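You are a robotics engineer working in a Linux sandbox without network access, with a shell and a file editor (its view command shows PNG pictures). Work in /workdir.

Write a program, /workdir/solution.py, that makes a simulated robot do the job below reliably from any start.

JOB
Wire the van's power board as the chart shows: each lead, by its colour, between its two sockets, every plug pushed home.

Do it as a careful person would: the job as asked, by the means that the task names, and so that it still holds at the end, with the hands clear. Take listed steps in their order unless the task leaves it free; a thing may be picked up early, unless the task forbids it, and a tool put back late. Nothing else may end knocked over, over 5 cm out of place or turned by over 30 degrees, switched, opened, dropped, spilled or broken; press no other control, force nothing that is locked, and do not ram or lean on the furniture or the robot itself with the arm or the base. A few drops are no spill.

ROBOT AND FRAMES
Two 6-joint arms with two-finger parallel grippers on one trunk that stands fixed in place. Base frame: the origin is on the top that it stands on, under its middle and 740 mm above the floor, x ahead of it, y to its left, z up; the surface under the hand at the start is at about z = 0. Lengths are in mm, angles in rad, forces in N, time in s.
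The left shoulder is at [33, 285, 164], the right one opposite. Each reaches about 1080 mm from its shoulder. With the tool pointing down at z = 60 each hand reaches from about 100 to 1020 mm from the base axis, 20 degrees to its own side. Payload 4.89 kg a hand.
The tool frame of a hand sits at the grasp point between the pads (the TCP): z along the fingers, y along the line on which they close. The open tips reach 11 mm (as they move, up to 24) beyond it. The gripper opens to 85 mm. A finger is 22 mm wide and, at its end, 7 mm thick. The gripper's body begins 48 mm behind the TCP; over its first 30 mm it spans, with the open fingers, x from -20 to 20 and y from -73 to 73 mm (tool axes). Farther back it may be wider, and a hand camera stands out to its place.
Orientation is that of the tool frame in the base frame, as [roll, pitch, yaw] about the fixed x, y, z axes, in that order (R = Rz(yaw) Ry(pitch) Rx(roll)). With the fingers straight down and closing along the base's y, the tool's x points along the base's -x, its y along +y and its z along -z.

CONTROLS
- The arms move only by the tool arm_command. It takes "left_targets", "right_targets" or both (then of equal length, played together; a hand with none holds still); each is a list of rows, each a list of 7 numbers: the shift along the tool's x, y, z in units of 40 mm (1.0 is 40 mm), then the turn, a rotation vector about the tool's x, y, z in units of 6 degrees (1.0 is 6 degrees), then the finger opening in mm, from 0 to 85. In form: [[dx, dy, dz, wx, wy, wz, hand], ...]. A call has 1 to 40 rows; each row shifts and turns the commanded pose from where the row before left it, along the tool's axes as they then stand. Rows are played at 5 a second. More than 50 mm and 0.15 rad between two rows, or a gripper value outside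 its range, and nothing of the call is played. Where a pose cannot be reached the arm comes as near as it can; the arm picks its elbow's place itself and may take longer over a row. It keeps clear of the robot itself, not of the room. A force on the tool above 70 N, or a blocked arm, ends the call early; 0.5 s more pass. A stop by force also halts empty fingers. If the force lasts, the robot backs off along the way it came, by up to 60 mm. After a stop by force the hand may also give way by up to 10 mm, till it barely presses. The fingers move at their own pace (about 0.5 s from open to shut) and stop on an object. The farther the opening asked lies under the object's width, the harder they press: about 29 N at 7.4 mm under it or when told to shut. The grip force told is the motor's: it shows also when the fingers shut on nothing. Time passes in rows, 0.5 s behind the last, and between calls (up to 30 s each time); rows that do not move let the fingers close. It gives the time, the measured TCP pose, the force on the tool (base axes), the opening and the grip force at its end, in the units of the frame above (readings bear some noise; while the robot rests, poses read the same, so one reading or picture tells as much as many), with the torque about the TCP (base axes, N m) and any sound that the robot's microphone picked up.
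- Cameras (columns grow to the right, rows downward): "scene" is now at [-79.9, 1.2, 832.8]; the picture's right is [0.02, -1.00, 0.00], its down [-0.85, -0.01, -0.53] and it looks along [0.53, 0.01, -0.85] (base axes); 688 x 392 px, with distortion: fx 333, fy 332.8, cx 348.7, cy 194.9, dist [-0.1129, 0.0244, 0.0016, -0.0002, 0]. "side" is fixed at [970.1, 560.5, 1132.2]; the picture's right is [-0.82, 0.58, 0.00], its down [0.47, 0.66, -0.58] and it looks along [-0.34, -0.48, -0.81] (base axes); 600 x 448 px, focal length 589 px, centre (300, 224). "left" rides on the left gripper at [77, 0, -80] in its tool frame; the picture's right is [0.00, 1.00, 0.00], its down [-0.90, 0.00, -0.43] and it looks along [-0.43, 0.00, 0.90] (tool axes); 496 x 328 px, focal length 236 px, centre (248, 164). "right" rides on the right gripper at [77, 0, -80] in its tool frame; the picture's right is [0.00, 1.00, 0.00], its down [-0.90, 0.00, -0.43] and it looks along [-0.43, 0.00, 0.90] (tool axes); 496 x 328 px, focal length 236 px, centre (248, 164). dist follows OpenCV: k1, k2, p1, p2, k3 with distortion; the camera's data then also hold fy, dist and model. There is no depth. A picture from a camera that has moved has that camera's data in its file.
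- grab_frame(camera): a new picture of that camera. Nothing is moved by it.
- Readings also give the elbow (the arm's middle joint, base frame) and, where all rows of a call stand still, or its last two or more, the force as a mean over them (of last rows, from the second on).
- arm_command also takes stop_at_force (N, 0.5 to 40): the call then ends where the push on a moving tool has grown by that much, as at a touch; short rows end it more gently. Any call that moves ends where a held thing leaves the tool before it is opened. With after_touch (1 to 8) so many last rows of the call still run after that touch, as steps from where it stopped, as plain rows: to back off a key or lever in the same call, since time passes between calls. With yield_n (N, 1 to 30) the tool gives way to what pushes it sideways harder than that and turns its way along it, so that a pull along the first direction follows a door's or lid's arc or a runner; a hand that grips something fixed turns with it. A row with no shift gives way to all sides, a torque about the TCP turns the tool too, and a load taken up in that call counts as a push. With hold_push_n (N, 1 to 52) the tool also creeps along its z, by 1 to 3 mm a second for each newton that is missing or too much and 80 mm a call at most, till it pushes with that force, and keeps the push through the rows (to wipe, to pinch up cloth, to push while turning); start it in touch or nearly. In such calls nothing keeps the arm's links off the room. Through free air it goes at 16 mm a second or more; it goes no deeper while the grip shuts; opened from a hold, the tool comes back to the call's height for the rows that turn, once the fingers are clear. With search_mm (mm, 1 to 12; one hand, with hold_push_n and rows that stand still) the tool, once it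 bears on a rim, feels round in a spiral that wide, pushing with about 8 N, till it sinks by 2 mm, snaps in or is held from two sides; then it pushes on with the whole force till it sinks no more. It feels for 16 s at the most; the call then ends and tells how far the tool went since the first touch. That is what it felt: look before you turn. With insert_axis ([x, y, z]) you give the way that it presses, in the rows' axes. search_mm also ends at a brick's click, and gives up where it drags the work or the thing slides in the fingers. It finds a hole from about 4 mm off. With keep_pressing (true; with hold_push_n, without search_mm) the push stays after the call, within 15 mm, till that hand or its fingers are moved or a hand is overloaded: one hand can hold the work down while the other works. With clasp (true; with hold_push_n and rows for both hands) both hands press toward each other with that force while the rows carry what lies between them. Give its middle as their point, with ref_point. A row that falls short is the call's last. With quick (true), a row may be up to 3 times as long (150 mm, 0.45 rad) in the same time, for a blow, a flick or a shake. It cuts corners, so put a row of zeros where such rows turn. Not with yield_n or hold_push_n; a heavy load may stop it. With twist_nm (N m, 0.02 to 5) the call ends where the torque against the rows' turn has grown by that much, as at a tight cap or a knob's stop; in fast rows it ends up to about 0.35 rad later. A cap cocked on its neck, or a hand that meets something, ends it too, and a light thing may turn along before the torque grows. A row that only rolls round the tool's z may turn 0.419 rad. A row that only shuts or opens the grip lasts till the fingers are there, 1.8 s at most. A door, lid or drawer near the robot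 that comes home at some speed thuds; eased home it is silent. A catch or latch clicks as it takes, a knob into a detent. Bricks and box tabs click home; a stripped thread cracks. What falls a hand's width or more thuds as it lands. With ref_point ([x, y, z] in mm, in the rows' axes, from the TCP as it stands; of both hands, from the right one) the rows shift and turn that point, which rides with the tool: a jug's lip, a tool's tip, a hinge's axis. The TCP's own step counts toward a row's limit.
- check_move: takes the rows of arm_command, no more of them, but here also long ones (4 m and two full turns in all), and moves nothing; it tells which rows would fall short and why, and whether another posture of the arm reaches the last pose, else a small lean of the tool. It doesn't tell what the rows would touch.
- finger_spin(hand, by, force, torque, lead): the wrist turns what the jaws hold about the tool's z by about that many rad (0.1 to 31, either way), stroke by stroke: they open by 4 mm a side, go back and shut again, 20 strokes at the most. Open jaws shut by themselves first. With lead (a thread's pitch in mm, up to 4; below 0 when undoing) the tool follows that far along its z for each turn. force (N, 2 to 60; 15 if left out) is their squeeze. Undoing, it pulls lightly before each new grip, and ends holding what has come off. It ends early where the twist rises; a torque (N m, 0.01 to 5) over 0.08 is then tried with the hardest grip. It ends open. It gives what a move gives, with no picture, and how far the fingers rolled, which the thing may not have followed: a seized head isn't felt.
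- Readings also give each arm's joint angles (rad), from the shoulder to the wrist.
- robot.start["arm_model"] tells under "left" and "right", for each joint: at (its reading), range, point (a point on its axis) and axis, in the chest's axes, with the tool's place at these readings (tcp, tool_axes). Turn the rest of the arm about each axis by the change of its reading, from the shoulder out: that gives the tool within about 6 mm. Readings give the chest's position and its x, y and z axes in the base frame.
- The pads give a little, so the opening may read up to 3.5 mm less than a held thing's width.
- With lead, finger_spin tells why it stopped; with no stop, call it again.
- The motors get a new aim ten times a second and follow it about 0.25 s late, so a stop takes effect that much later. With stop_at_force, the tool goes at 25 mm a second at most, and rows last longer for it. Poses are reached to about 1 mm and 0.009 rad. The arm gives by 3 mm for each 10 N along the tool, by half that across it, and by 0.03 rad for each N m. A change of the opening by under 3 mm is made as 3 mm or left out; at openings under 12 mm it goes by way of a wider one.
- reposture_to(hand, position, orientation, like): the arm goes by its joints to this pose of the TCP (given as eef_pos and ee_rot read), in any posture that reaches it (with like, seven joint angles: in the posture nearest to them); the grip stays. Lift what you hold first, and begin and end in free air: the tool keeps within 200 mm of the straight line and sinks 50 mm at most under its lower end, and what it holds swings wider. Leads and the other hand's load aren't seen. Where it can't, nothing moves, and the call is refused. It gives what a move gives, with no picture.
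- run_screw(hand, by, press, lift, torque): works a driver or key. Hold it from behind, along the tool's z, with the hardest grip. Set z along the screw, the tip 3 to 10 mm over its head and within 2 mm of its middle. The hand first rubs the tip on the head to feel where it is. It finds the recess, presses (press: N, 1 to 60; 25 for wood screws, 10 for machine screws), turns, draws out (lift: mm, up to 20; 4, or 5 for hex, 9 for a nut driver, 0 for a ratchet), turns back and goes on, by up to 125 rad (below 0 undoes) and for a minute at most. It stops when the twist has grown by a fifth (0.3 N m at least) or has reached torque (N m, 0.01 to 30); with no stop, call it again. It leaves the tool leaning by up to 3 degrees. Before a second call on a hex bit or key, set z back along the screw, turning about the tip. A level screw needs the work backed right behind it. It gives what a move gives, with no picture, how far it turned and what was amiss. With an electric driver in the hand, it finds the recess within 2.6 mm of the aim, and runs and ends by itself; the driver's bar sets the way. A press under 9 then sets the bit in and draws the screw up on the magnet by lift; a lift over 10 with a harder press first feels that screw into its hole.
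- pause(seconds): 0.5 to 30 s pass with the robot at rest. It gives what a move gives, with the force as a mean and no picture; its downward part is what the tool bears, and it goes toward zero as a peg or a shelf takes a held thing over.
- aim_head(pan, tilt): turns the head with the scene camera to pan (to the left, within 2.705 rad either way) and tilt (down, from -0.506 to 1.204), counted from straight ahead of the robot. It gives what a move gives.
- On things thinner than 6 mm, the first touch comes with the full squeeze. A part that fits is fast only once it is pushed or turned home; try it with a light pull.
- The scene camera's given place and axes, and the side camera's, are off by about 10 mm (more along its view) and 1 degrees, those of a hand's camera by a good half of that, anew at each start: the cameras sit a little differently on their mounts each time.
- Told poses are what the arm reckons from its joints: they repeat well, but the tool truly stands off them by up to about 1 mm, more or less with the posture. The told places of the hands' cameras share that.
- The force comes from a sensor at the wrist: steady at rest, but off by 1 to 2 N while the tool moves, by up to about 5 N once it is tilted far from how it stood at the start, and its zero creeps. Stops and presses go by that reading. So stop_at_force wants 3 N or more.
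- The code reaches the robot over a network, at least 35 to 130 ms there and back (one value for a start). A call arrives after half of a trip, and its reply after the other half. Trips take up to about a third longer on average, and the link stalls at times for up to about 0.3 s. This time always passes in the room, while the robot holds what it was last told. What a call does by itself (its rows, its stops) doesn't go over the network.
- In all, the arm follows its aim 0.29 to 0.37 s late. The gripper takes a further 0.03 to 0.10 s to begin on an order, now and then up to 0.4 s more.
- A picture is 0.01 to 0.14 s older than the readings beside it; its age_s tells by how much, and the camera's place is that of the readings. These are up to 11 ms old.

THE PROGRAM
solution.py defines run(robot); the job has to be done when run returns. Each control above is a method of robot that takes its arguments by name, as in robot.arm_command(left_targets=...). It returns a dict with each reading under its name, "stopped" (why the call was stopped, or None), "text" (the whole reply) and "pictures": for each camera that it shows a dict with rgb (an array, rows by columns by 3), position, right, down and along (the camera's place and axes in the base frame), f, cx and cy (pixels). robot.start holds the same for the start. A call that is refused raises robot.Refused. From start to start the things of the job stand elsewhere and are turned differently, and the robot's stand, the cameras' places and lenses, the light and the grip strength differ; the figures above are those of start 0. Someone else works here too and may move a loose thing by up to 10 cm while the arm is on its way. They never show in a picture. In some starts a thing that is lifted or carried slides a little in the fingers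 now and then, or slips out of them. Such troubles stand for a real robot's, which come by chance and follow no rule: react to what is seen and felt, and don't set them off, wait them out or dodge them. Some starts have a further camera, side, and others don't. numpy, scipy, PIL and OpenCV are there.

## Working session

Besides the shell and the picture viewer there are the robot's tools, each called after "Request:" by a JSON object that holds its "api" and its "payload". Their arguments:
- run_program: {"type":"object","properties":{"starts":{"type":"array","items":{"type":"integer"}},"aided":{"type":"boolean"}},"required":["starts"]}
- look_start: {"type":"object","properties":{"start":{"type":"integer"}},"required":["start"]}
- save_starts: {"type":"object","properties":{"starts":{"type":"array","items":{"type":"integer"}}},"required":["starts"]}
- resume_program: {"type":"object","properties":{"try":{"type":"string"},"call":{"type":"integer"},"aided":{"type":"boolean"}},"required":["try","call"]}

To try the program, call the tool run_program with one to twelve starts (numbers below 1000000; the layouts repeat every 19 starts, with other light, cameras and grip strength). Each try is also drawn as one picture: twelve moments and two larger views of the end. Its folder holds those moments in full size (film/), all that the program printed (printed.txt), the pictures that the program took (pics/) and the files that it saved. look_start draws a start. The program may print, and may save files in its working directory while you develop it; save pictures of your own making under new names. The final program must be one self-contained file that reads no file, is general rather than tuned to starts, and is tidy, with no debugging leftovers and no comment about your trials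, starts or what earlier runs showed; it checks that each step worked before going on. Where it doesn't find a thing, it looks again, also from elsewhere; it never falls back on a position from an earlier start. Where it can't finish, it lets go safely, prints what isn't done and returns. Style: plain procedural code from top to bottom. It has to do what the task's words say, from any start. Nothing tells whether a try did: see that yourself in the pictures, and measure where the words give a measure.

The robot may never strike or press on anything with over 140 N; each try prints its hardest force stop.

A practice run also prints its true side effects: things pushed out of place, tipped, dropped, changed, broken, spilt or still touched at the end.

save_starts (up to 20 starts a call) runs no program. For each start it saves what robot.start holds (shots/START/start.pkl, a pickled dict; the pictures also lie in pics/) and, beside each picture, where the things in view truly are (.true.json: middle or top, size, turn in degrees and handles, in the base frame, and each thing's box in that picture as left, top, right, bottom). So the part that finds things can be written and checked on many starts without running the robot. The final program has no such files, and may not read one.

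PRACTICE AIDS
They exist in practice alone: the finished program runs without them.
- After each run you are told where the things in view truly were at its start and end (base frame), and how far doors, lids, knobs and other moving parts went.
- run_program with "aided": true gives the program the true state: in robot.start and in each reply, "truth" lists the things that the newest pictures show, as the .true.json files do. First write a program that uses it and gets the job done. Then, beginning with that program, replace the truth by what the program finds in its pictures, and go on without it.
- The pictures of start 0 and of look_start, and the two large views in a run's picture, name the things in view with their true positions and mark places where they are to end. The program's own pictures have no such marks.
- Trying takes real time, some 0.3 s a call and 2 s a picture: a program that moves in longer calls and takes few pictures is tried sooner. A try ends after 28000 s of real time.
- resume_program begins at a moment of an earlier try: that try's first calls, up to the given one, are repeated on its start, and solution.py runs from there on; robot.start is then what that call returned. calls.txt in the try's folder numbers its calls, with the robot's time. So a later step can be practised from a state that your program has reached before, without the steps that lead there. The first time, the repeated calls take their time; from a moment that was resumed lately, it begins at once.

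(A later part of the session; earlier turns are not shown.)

Request:
{"api": "run_program", "payload": {"starts": [212,213,214,215,216,217,218,222,223,225,226,241], "aided": true}}

```text
start 212: the program ran to its end; ended at 1148 s after 570 calls; force stops 0; side effects: none; picture: runs/039_start212/film.png
truly, at the start (base frame, mm): red lead middle [547.0, 391.0, 3.0]; red plug middle [575.0, 286.0, 7.0], turned 3.0 degrees; red plug middle [531.0, 283.0, 7.0], turned -176.0 degrees; yellow lead middle [286.0, 409.0, 3.0]; yellow plug middle [355.0, 325.0, 7.0], turned -152.0 degrees; yellow plug middle [316.0, 304.0, 7.0], turned 27.0 degrees; orange lead middle [636.0, -316.0, 3.0]; orange plug middle [633.0, -208.0, 7.0], turned -166.0 degrees; orange plug middle [590.0, -218.0, 7.0], turned 12.0 degrees; white lead middle [623.0, 411.0, 3.0]; white plug middle [667.0, 311.0, 7.0], turned 11.0 degrees; white plug middle [623.0, 302.0, 7.0], turned -166.0 degrees; green lead middle [382.0, -300.0, 3.0]; green plug middle [435.0, -205.0, 7.0], turned -18.0 degrees; green plug middle [393.0, -192.0, 7.0], turned 164.0 degrees; blue lead middle [504.0, -330.0, 3.0]
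truly, at the end (base frame, mm): red lead middle [457.0, -36.0, 116.0]; red plug middle [375.0, -56.0, 82.0], turned 72.0 degrees; red plug middle [429.0, 24.0, 57.0], turned -39.0 degrees; yellow lead middle [438.0, -32.0, 101.0]; yellow plug middle [525.0, -47.0, 55.0], turned -37.0 degrees; yellow plug middle [433.0, -56.0, 82.0], turned 85.0 degrees; orange lead middle [397.0, 138.0, 74.0]; orange plug middle [428.0, 76.0, 57.0], turned -138.0 degrees; orange plug middle [453.0, 144.0, 55.0], turned 101.0 degrees; white lead middle [401.0, 50.0, 78.0]; white plug middle [377.0, 144.0, 55.0], turned -60.0 degrees; white plug middle [489.0, 24.0, 57.0], turned 82.0 degrees; green lead middle [523.0, 151.0, 74.0]; green plug middle [489.0, 76.0, 57.0], turned -122.0 degrees; green plug middle [605.0, 144.0, 55.0], turned 97.0 degrees; blue lead middle [502.0, 103.0, 75.0]
All leads are wired.

start 213: the program ran to its end; ended at 1234 s after 628 calls; force stops 0; side effects: none; picture: runs/039_start213/film.png
truly, at the start (base frame, mm): red lead middle [521.0, 373.0, 3.0]; red plug middle [563.0, 272.0, 7.0], turned 10.0 degrees; red plug middle [519.0, 264.0, 7.0], turned -169.0 degrees; yellow lead middle [310.0, 397.0, 3.0]; yellow plug middle [373.0, 308.0, 7.0], turned -156.0 degrees; yellow plug middle [333.0, 290.0, 7.0], turned 23.0 degrees; orange lead middle [682.0, -292.0, 2.0]; orange plug middle [641.0, -191.0, 7.0], turned 35.0 degrees; orange plug middle [605.0, -216.0, 7.0], turned 35.0 degrees; white lead middle [600.0, 424.0, 3.0]; white plug middle [647.0, 326.0, 7.0], turned 13.0 degrees; white plug middle [604.0, 316.0, 7.0], turned -165.0 degrees; green lead middle [385.0, -304.0, 3.0]; green plug middle [384.0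, -196.0, 7.0], turned 11.0 degrees; green plug middle [341.0, -204.0, 7.0], turned -167.0 degrees; blue lead middle [524.0, -290.0, 3.0]
truly, at the end (base frame, mm): red lead middle [451.0, -46.0, 102.0]; red plug middle [375.0, -56.0, 82.0], turned 58.0 degrees; red plug middle [429.0, 24.0, 57.0], turned -36.0 degrees; yellow lead middle [497.0, -104.0, 96.0]; yellow plug middle [433.0, -56.0, 82.0], turned 36.0 degrees; yellow plug middle [525.0, -47.0, 55.0], turned -103.0 degrees; orange lead middle [499.0, 109.0, 75.0]; orange plug middle [453.0, 144.0, 55.0], turned 142.0 degrees; orange plug middle [429.0, 76.0, 57.0], turned -96.0 degrees; white lead middle [404.0, 49.0, 78.0]; white plug middle [377.0, 144.0, 55.0], turned -83.0 degrees; white plug middle [489.0, 24.0, 57.0], turned 87.0 degrees; green lead middle [582.0, 112.0, 65.0]; green plug middle [605.0, 144.0, 55.0], turned 142.0 degrees; green plug middle [489.0, 76.0, 57.0], turned -58.0 degrees; blue lead middle [593.0, 104.0, 85.0]
All leads are wired.

start 214: the program ran to its end; ended at 1270 s after 653 calls; force stops 0; side effects: none; picture: runs/039_start214/film.png
truly, at the start (base frame, mm): red lead middle [512.0, 433.0, 4.0]; red plug middle [535.0, 331.0, 7.0], turned -178.0 degrees; red plug middle [510.0, 324.0, 7.0], turned 8.0 degrees; yellow lead middle [342.0, 391.0, 3.0]; yellow plug middle [357.0, 283.0, 7.0], turned 176.0 degrees; yellow plug middle [313.0, 286.0, 7.0], turned -5.0 degrees; orange lead middle [585.0, -291.0, 7.0]; orange plug middle [630.0, -190.0, 6.0], turned 165.0 degrees; orange plug middle [588.0, -185.0, 7.0], turned 171.0 degrees; white lead middle [569.0, 423.0, 4.0]; white plug middle [645.0, 335.0, 7.0], turned -148.0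 degrees; white plug middle [601.0, 327.0, 7.0], turned -145.0 degrees; green lead middle [427.0, -312.0, 3.0]; green plug middle [407.0, -205.0, 7.0], turned 21.0 degrees; green plug middle [366.0, -221.0, 7.0], turned -157.0 degrees; blue lead middle [522.0, -304.0, 4.0]
truly, at the end (base frame, mm): red lead middle [369.0, -30.0, 72.0]; red plug middle [429.0, 24.0, 57.0], turned -40.0 degrees; red plug middle [375.0, -55.0, 82.0], turned 102.0 degrees; yellow lead middle [499.0, -100.0, 92.0]; yellow plug middle [433.0, -56.0, 82.0], turned 43.0 degrees; yellow plug middle [525.0, -47.0, 55.0], turned -61.0 degrees; orange lead middle [495.0, 129.0, 89.0]; orange plug middle [453.0, 144.0, 55.0], turned 108.0 degrees; orange plug middle [429.0, 76.0, 57.0], turned -54.0 degrees; white lead middle [474.0, 106.0, 120.0]; white plug middle [489.0, 24.0, 57.0], turned 39.0 degrees; white plug middle [377.0, 145.0, 55.0], turned -49.0 degrees; green lead middle [530.0, 142.0, 72.0]; green plug middle [489.0, 76.0, 57.0], turned 173.0 degrees; green plug middle [605.0, 144.0, 55.0], turned 101.0 degrees; blue lead middle [581.0, 97.0, 73.0]
red lead: the fingers met something
All leads are wired.

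start 215: the program ran to its end; ended at 1390 s after 718 calls; force stops 0; side effects: none; picture: runs/039_start215/film.png
truly, at the start (base frame, mm): red lead middle [495.0, 391.0, 4.0]; red plug middle [561.0, 302.0, 7.0], turned -155.0 degrees; red plug middle [523.0, 289.0, 7.0], turned -153.0 degrees; yellow lead middle [414.0, 410.0, 5.0]; yellow plug middle [384.0, 306.0, 7.0], turned 153.0 degrees; yellow plug middle [345.0, 326.0, 7.0], turned -29.0 degrees; orange lead middle [622.0, -281.0, 3.0]; orange plug middle [642.0, -174.0, 7.0], turned -179.0 degrees; orange plug middle [598.0, -175.0, 7.0], turned 0.0 degrees; white lead middle [648.0, 398.0, 3.0]; white plug middle [669.0, 291.0, 7.0], turned -2.0 degrees; white plug middle [625.0, 292.0, 7.0], turned -179.0 degrees; green lead middle [353.0, -281.0, 3.0]; green plug middle [416.0, -192.0, 7.0], turned -24.0 degrees; green plug middle [376.0, -174.0, 7.0], turned 158.0 degrees; blue lead middle [483.0, -296.0, 3.0]
truly, at the end (base frame, mm): red lead middle [361.0, -30.0, 98.0]; red plug middle [429.0, 24.0, 57.0], turned 2.0 degrees; red plug middle [375.0, -55.0, 82.0], turned 99.0 degrees; yellow lead middle [502.0, -105.0, 114.0]; yellow plug middle [433.0, -56.0, 82.0], turned 38.0 degrees; yellow plug middle [525.0, -47.0, 55.0], turned -82.0 degrees; orange lead middle [498.0, 105.0, 75.0]; orange plug middle [453.0, 144.0, 55.0], turned 126.0 degrees; orange plug middle [428.0, 76.0, 57.0], turned -122.0 degrees; white lead middle [473.0, 106.0, 122.0]; white plug middle [489.0, 24.0, 57.0], turned 41.0 degrees; white plug middle [377.0, 144.0, 55.0], turned -59.0 degrees; green lead middle [583.0, 113.0, 65.0]; green plug middle [605.0, 144.0, 55.0], turned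 133.0 degrees; green plug middle [489.0, 77.0, 57.0], turned -54.0 degrees; blue lead middle [504.0, 111.0, 89.0]
yellow lead: the fingers met something
yellow lead: the fingers met something
yellow lead: the fingers met something
yellow lead: the fingers met something
red lead: the hanging plug has moved
All leads are wired.

start 216: the program ran to its end; ended at 1230 s after 577 calls; force stops 0; side effects: none; picture: runs/039_start216/film.png
truly, at the start (base frame, mm): red lead middle [508.0, 324.0, 3.0]; red plug middle [557.0, 226.0, 7.0], turned 15.0 degrees; red plug middle [514.0, 216.0, 7.0], turned 11.0 degrees; yellow lead middle [414.0, 353.0, 3.0]; yellow plug middle [452.0, 251.0, 7.0], turned 5.0 degrees; yellow plug middle [408.0, 245.0, 7.0], turned 7.0 degrees; orange lead middle [656.0, -381.0, 3.0]; orange plug middle [673.0, -273.0, 7.0], turned -177.0 degrees; orange plug middle [629.0, -275.0, 7.0], turned 2.0 degrees; white lead middle [583.0, 314.0, 3.0]; white plug middle [649.0, 229.0, 7.0], turned 27.0 degrees; white plug middle [611.0, 209.0, 7.0], turned -152.0 degrees; green lead middle [463.0, -422.0, 4.0]; green plug middle [428.0, -318.0, 7.0], turned 29.0 degrees; green plug middle [389.0, -344.0, 7.0], turned 31.0 degrees; blue lead middle [491.0, -419.0, 5.0]
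truly, at the end (base frame, mm): red lead middle [451.0, -147.0, 92.0]; red plug middle [375.0, -156.0, 82.0], turned 56.0 degrees; red plug middle [429.0, -76.0, 57.0], turned -60.0 degrees; yellow lead middle [497.0, -192.0, 76.0]; yellow plug middle [433.0, -156.0, 82.0], turned 55.0 degrees; yellow plug middle [525.0, -147.0, 55.0], turned -59.0 degrees; orange lead middle [502.0, 5.0, 96.0]; orange plug middle [453.0, 45.0, 55.0], turned 140.0 degrees; orange plug middle [429.0, -24.0, 57.0], turned -121.0 degrees; white lead middle [403.0, -52.0, 74.0]; white plug middle [377.0, 44.0, 55.0], turned -79.0 degrees; white plug middle [489.0, -76.0, 57.0], turned 84.0 degrees; green lead middle [526.0, 50.0, 73.0]; green plug middle [489.0, -24.0, 57.0], turned -128.0 degrees; green plug middle [605.0, 44.0, 55.0], turned 95.0 degrees; blue lead middle [590.0, 6.0, 81.0]
All leads are wired.

start 217: the program ran to its end; ended at 1348 s after 665 calls; force stops 0; side effects: none; picture: runs/039_start217/film.png
truly, at the start (base frame, mm): red lead middle [573.0, 254.0, 6.0]; red plug middle [564.0, 140.0, 7.0], turned 43.0 degrees; red plug middle [512.0, 167.0, 7.0], turned 159.0 degrees; yellow lead middle [333.0, 271.0, 3.0]; yellow plug middle [369.0, 169.0, 7.0], turned -172.0 degrees; yellow plug middle [326.0, 163.0, 7.0], turned 7.0 degrees; orange lead middle [568.0, -448.0, 3.0]; orange plug middle [615.0, -350.0, 7.0], turned 166.0 degrees; orange plug middle [572.0, -339.0, 7.0], turned -15.0 degrees; white lead middle [584.0, 235.0, 3.0]; white plug middle [652.0, 150.0, 7.0], turned 22.0 degrees; white plug middle [611.0, 130.0, 7.0], turned -153.0 degrees; green lead middle [388.0, -457.0, 7.0]; green plug middle [385.0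, -348.0, 6.0], turned 10.0 degrees; green plug middle [356.0, -356.0, 6.0], turned 8.0 degrees; blue lead middle [450.0, -482.0, 4.0]
truly, at the end (base frame, mm): red lead middle [365.0, -166.0, 70.0]; red plug middle [429.0, -126.0, 57.0], turned -61.0 degrees; red plug middle [375.0, -205.0, 82.0], turned 83.0 degrees; yellow lead middle [439.0, -225.0, 92.0]; yellow plug middle [524.0, -197.0, 55.0], turned -61.0 degrees; yellow plug middle [433.0, -206.0, 82.0], turned 83.0 degrees; orange lead middle [502.0, -45.0, 95.0]; orange plug middle [453.0, -6.0, 55.0], turned 123.0 degrees; orange plug middle [429.0, -74.0, 57.0], turned -121.0 degrees; white lead middle [402.0, -100.0, 79.0]; white plug middle [377.0, -6.0, 55.0], turned -62.0 degrees; white plug middle [489.0, -126.0, 57.0], turned 81.0 degrees; green lead middle [529.0, 0.0, 73.0]; green plug middle [489.0, -74.0, 57.0], turned -142.0 degrees; green plug middle [605.0, -6.0, 55.0], turned 110.0 degrees; blue lead middle [591.0, -47.0, 86.0]
blue lead: the fingers met something
blue lead: the fingers met something
blue lead: the fingers met something
All leads are wired.

start 218: the program ran to its end; ended at 1168 s after 549 calls; force stops 0; side effects: none; picture: runs/039_start218/film.png
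truly, at the start (base frame, mm): red lead middle [506.0, 398.0, 3.0]; red plug middle [561.0, 304.0, 7.0], turned 18.0 degrees; red plug middle [520.0, 289.0, 7.0], turned -161.0 degrees; yellow lead middle [264.0, 372.0, 3.0]; yellow plug middle [313.0, 274.0, 7.0], turned -165.0 degrees; yellow plug middle [270.0, 263.0, 7.0], turned 14.0 degrees; orange lead middle [607.0, -285.0, 3.0]; orange plug middle [640.0, -182.0, 7.0], turned 174.0 degrees; orange plug middle [597.0, -177.0, 7.0], turned -7.0 degrees; white lead middle [614.0, 395.0, 3.0]; white plug middle [653.0, 294.0, 7.0], turned 9.0 degrees; white plug middle [609.0, 287.0, 7.0], turned -169.0 degrees; green lead middle [415.0, -274.0, 3.0]; green plug middle [421.0, -165.0, 7.0], turned 8.0 degrees; green plug middle [378.0, -171.0, 7.0], turned -170.0 degrees; blue lead middle [503.0, -320.0, 3.0]
truly, at the end (base frame, mm): red lead middle [366.0, -17.0, 70.0]; red plug middle [429.0, 24.0, 57.0], turned -60.0 degrees; red plug middle [375.0, -55.0, 82.0], turned 84.0 degrees; yellow lead middle [264.0, 372.0, 3.0]; yellow plug middle [313.0, 274.0, 7.0], turned -165.0 degrees; yellow plug middle [270.0, 263.0, 7.0], turned 14.0 degrees; orange lead middle [503.0, 104.0, 94.0]; orange plug middle [453.0, 144.0, 55.0], turned 123.0 degrees; orange plug middle [429.0, 76.0, 57.0], turned -142.0 degrees; white lead middle [467.0, 100.0, 128.0]; white plug middle [489.0, 24.0, 57.0], turned 39.0 degrees; white plug middle [377.0, 144.0, 55.0], turned -81.0 degrees; green lead middle [591.0, 83.0, 77.0]; green plug middle [605.0, 144.0, 55.0], turned 134.0 degrees; green plug middle [489.0, 76.0, 57.0], turned -125.0 degrees; blue lead middle [598.0, 89.0, 90.0]
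yellow lead: stopped in row 26 (left hand): the arm was blocked (arm near the robot's body); the commanded pose is now the measured one
yellow lead: the arm fell short
yellow lead: the arm fell short
yellow lead: the arm fell short
yellow lead: the arm fell short
yellow lead: the arm fell short
yellow lead: the arm fell short
yellow lead: the arm fell short
yellow lead: the arm fell short
yellow lead: the arm fell short
yellow lead: the arm fell short
yellow lead: the arm fell short
yellow lead: the arm fell short
yellow lead: the arm fell short
yellow lead: the arm fell short
yellow lead: the arm fell short
yellow lead: the arm fell short
yellow lead: the arm fell short
Not wired: yellow

start 222: the program ran to its end; ended at 1937 s after 876 calls; force stops 0; side effects: none; picture: runs/039_start222/film.png
truly, at the start (base frame, mm): red lead middle [528.0, 228.0, 3.0]; red plug middle [561.0, 125.0, 7.0], turned 6.0 degrees; red plug middle [517.0, 120.0, 7.0], turned -173.0 degrees; yellow lead middle [309.0, 205.0, 3.0]; yellow plug middle [357.0, 108.0, 7.0], turned -165.0 degrees; yellow plug middle [314.0, 97.0, 7.0], turned 14.0 degrees; orange lead middle [559.0, -518.0, 3.0]; orange plug middle [606.0, -421.0, 7.0], turned 165.0 degrees; orange plug middle [564.0, -408.0, 7.0], turned 173.0 degrees; white lead middle [625.0, 187.0, 3.0]; white plug middle [663.0, 85.0, 7.0], turned 8.0 degrees; white plug middle [619.0, 79.0, 7.0], turned -170.0 degrees; green lead middle [438.0, -527.0, 4.0]; green plug middle [430.0, -420.0, 7.0], turned -167.0 degrees; green plug middle [389.0, -428.0, 7.0], turned -165.0 degrees; blue lead middle [492.0, -510.0, 4.0]
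truly, at the end (base frame, mm): red lead middle [447.0, -247.0, 91.0]; red plug middle [375.0, -255.0, 82.0], turned 78.0 degrees; red plug middle [429.0, -176.0, 57.0], turned -60.0 degrees; yellow lead middle [492.0, -296.0, 78.0]; yellow plug middle [433.0, -256.0, 82.0], turned 42.0 degrees; yellow plug middle [525.0, -247.0, 55.0], turned -126.0 degrees; orange lead middle [434.0, -56.0, 71.0]; orange plug middle [429.0, -124.0, 57.0], turned -138.0 degrees; orange plug middle [453.0, -56.0, 55.0], turned -143.0 degrees; white lead middle [402.0, -151.0, 78.0]; white plug middle [377.0, -56.0, 55.0], turned -61.0 degrees; white plug middle [489.0, -176.0, 57.0], turned 83.0 degrees; green lead middle [588.0, -113.0, 72.0]; green plug middle [605.0, -56.0, 55.0], turned 134.0 degrees; green plug middle [489.0, -124.0, 57.0], turned -58.0 degrees; blue lead middle [593.0, -97.0, 83.0]
yellow lead: the plug is held up at SOLAR
yellow lead: the plug is held up at SOLAR
blue lead: the fingers met something
blue lead: the fingers met something
blue lead: the fingers met something
blue lead: the fingers met something
blue lead: the fingers met something
blue lead: the fingers met something
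blue lead: the fingers met something
blue lead: the fingers met something
blue lead: the fingers met something
blue lead: the fingers met something
blue lead: the fingers met something
blue lead: the fingers met something
blue lead: the fingers met something
blue lead: the fingers met something
blue lead: the fingers met something
blue lead: the fingers met something
All leads are wired.

start 223: the program ran to its end; ended at 1164 s after 569 calls; force stops 0; side effects: none; picture: runs/039_start223/film.png
truly, at the start (base frame, mm): red lead middle [531.0, 329.0, 3.0]; red plug middle [559.0, 224.0, 7.0], turned 3.0 degrees; red plug middle [515.0, 222.0, 7.0], turned -176.0 degrees; yellow lead middle [360.0, 325.0, 3.0]; yellow plug middle [344.0, 218.0, 7.0], turned 160.0 degrees; yellow plug middle [303.0, 233.0, 7.0], turned -21.0 degrees; orange lead middle [591.0, -334.0, 3.0]; orange plug middle [637.0, -235.0, 7.0], turned 167.0 degrees; orange plug middle [594.0, -225.0, 7.0], turned -14.0 degrees; white lead middle [623.0, 343.0, 3.0]; white plug middle [642.0, 236.0, 7.0], turned -2.0 degrees; white plug middle [598.0, 238.0, 7.0], turned -179.0 degrees; green lead middle [380.0, -331.0, 3.0]; green plug middle [354.0, -226.0, 7.0], turned 25.0 degrees; green plug middle [314.0, -244.0, 7.0], turned -153.0 degrees; blue lead middle [501.0, -375.0, 3.0]
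truly, at the end (base frame, mm): red lead middle [454.0, -98.0, 97.0]; red plug middle [375.0, -106.0, 82.0], turned 37.0 degrees; red plug middle [429.0, -26.0, 57.0], turned -59.0 degrees; yellow lead middle [497.0, -146.0, 81.0]; yellow plug middle [433.0, -106.0, 82.0], turned 42.0 degrees; yellow plug middle [525.0, -97.0, 55.0], turned -60.0 degrees; orange lead middle [501.0, 57.0, 74.0]; orange plug middle [453.0, 94.0, 55.0], turned 146.0 degrees; orange plug middle [429.0, 26.0, 57.0], turned -140.0 degrees; white lead middle [475.0, 60.0, 113.0]; white plug middle [489.0, -26.0, 57.0], turned 58.0 degrees; white plug middle [377.0, 94.0, 55.0], turned -57.0 degrees; green lead middle [586.0, 28.0, 74.0]; green plug middle [605.0, 94.0, 55.0], turned 142.0 degrees; green plug middle [489.0, 26.0, 57.0], turned -139.0 degrees; blue lead middle [493.0, 51.0, 93.0]
All leads are wired.

start 225: the program ran to its end; ended at 1268 s after 613 calls; force stops 0; side effects: none; picture: runs/039_start225/film.png
truly, at the start (base frame, mm): red lead middle [552.0, 282.0, 3.0]; red plug middle [554.0, 173.0, 7.0], turned -11.0 degrees; red plug middle [510.0, 181.0, 7.0], turned 170.0 degrees; yellow lead middle [241.0, 243.0, 3.0]; yellow plug middle [302.0, 153.0, 7.0], turned -158.0 degrees; yellow plug middle [261.0, 136.0, 7.0], turned 21.0 degrees; orange lead middle [523.0, -396.0, 3.0]; orange plug middle [601.0, -319.0, 7.0], turned 150.0 degrees; orange plug middle [562.0, -295.0, 7.0], turned -35.0 degrees; white lead middle [647.0, 330.0, 3.0]; white plug middle [630.0, 222.0, 7.0], turned -21.0 degrees; white plug middle [589.0, 238.0, 7.0], turned 161.0 degrees; green lead middle [359.0, -411.0, 3.0]; green plug middle [406.0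, -313.0, 7.0], turned -14.0 degrees; green plug middle [363.0, -302.0, 7.0], turned 168.0 degrees; blue lead middle [501.0, -442.0, 4.0]
truly, at the end (base frame, mm): red lead middle [369.0, -135.0, 72.0]; red plug middle [429.0, -76.0, 57.0], turned -60.0 degrees; red plug middle [375.0, -156.0, 82.0], turned 123.0 degrees; yellow lead middle [456.0, -184.0, 83.0]; yellow plug middle [525.0, -147.0, 55.0], turned 7.0 degrees; yellow plug middle [433.0, -156.0, 82.0], turned 100.0 degrees; orange lead middle [494.0, 27.0, 78.0]; orange plug middle [453.0, 44.0, 55.0], turned 96.0 degrees; orange plug middle [430.0, -24.0, 57.0], turned -53.0 degrees; white lead middle [400.0, -51.0, 79.0]; white plug middle [377.0, 44.0, 55.0], turned -70.0 degrees; white plug middle [489.0, -76.0, 57.0], turned 81.0 degrees; green lead middle [521.0, 49.0, 75.0]; green plug middle [489.0, -24.0, 57.0], turned -141.0 degrees; green plug middle [605.0, 44.0, 55.0], turned 55.0 degrees; blue lead middle [485.0, -18.0, 89.0]
All leads are wired.

start 226: the program ran to its end; ended at 1321 s after 639 calls; force stops 0; side effects: none; picture: runs/039_start226/film.png
truly, at the start (base frame, mm): red lead middle [537.0, 254.0, 3.0]; red plug middle [570.0, 150.0, 7.0], turned 5.0 degrees; red plug middle [527.0, 146.0, 7.0], turned -173.0 degrees; yellow lead middle [381.0, 264.0, 3.0]; yellow plug middle [375.0, 155.0, 7.0], turned 165.0 degrees; yellow plug middle [332.0, 167.0, 7.0], turned -16.0 degrees; orange lead middle [602.0, -423.0, 3.0]; orange plug middle [651.0, -326.0, 7.0], turned 165.0 degrees; orange plug middle [609.0, -314.0, 7.0], turned -16.0 degrees; white lead middle [677.0, 236.0, 3.0]; white plug middle [665.0, 128.0, 7.0], turned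 162.0 degrees; white plug middle [623.0, 142.0, 7.0], turned 162.0 degrees; green lead middle [313.0, -438.0, 3.0]; green plug middle [373.0, -347.0, 7.0], turned -22.0 degrees; green plug middle [332.0, -330.0, 7.0], turned 160.0 degrees; blue lead middle [479.0, -440.0, 3.0]
truly, at the end (base frame, mm): red lead middle [366.0, -173.0, 69.0]; red plug middle [429.0, -126.0, 57.0], turned -62.0 degrees; red plug middle [375.0, -206.0, 82.0], turned 103.0 degrees; yellow lead middle [505.0, -249.0, 95.0]; yellow plug middle [433.0, -206.0, 82.0], turned 42.0 degrees; yellow plug middle [525.0, -197.0, 55.0], turned -42.0 degrees; orange lead middle [477.0, -11.0, 77.0]; orange plug middle [453.0, -6.0, 55.0], turned 57.0 degrees; orange plug middle [429.0, -74.0, 57.0], turned -12.0 degrees; white lead middle [474.0, -42.0, 118.0]; white plug middle [489.0, -126.0, 57.0], turned 36.0 degrees; white plug middle [377.0, -5.0, 55.0], turned -39.0 degrees; green lead middle [525.0, -7.0, 72.0]; green plug middle [489.0, -74.0, 57.0], turned -143.0 degrees; green plug middle [605.0, -6.0, 55.0], turned 52.0 degrees; blue lead middle [558.0, -32.0, 83.0]
blue lead: the plug is no longer where it was
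All leads are wired.

start 241: the program ran to its end; ended at 1215 s after 620 calls; force stops 0; side effects: none; picture: runs/039_start241/film.png
truly, at the start (base frame, mm): red lead middle [528.0, 228.0, 3.0]; red plug middle [561.0, 125.0, 7.0], turned 6.0 degrees; red plug middle [517.0, 120.0, 7.0], turned -173.0 degrees; yellow lead middle [309.0, 205.0, 3.0]; yellow plug middle [357.0, 108.0, 7.0], turned -165.0 degrees; yellow plug middle [314.0, 97.0, 7.0], turned 14.0 degrees; orange lead middle [559.0, -518.0, 3.0]; orange plug middle [606.0, -421.0, 7.0], turned 165.0 degrees; orange plug middle [564.0, -408.0, 7.0], turned 173.0 degrees; white lead middle [625.0, 187.0, 3.0]; white plug middle [663.0, 85.0, 7.0], turned 8.0 degrees; white plug middle [619.0, 79.0, 7.0], turned -170.0 degrees; green lead middle [438.0, -527.0, 4.0]; green plug middle [430.0, -420.0, 7.0], turned -167.0 degrees; green plug middle [389.0, -428.0, 7.0], turned -165.0 degrees; blue lead middle [492.0, -510.0, 4.0]
truly, at the end (base frame, mm): red lead middle [448.0, -247.0, 93.0]; red plug middle [375.0, -256.0, 82.0], turned 72.0 degrees; red plug middle [429.0, -175.0, 57.0], turned -59.0 degrees; yellow lead middle [483.0, -296.0, 80.0]; yellow plug middle [433.0, -256.0, 82.0], turned 50.0 degrees; yellow plug middle [525.0, -247.0, 55.0], turned -174.0 degrees; orange lead middle [498.0, -87.0, 93.0]; orange plug middle [453.0, -56.0, 55.0], turned 101.0 degrees; orange plug middle [429.0, -124.0, 57.0], turned -49.0 degrees; white lead middle [403.0, -150.0, 76.0]; white plug middle [377.0, -56.0, 55.0], turned -60.0 degrees; white plug middle [489.0, -176.0, 57.0], turned 84.0 degrees; green lead middle [527.0, -54.0, 74.0]; green plug middle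 [489.0, -124.0, 57.0], turned -150.0 degrees; green plug middle [605.0, -56.0, 55.0], turned 96.0 degrees; blue lead middle [588.0, -95.0, 75.0]
All leads are wired.
```

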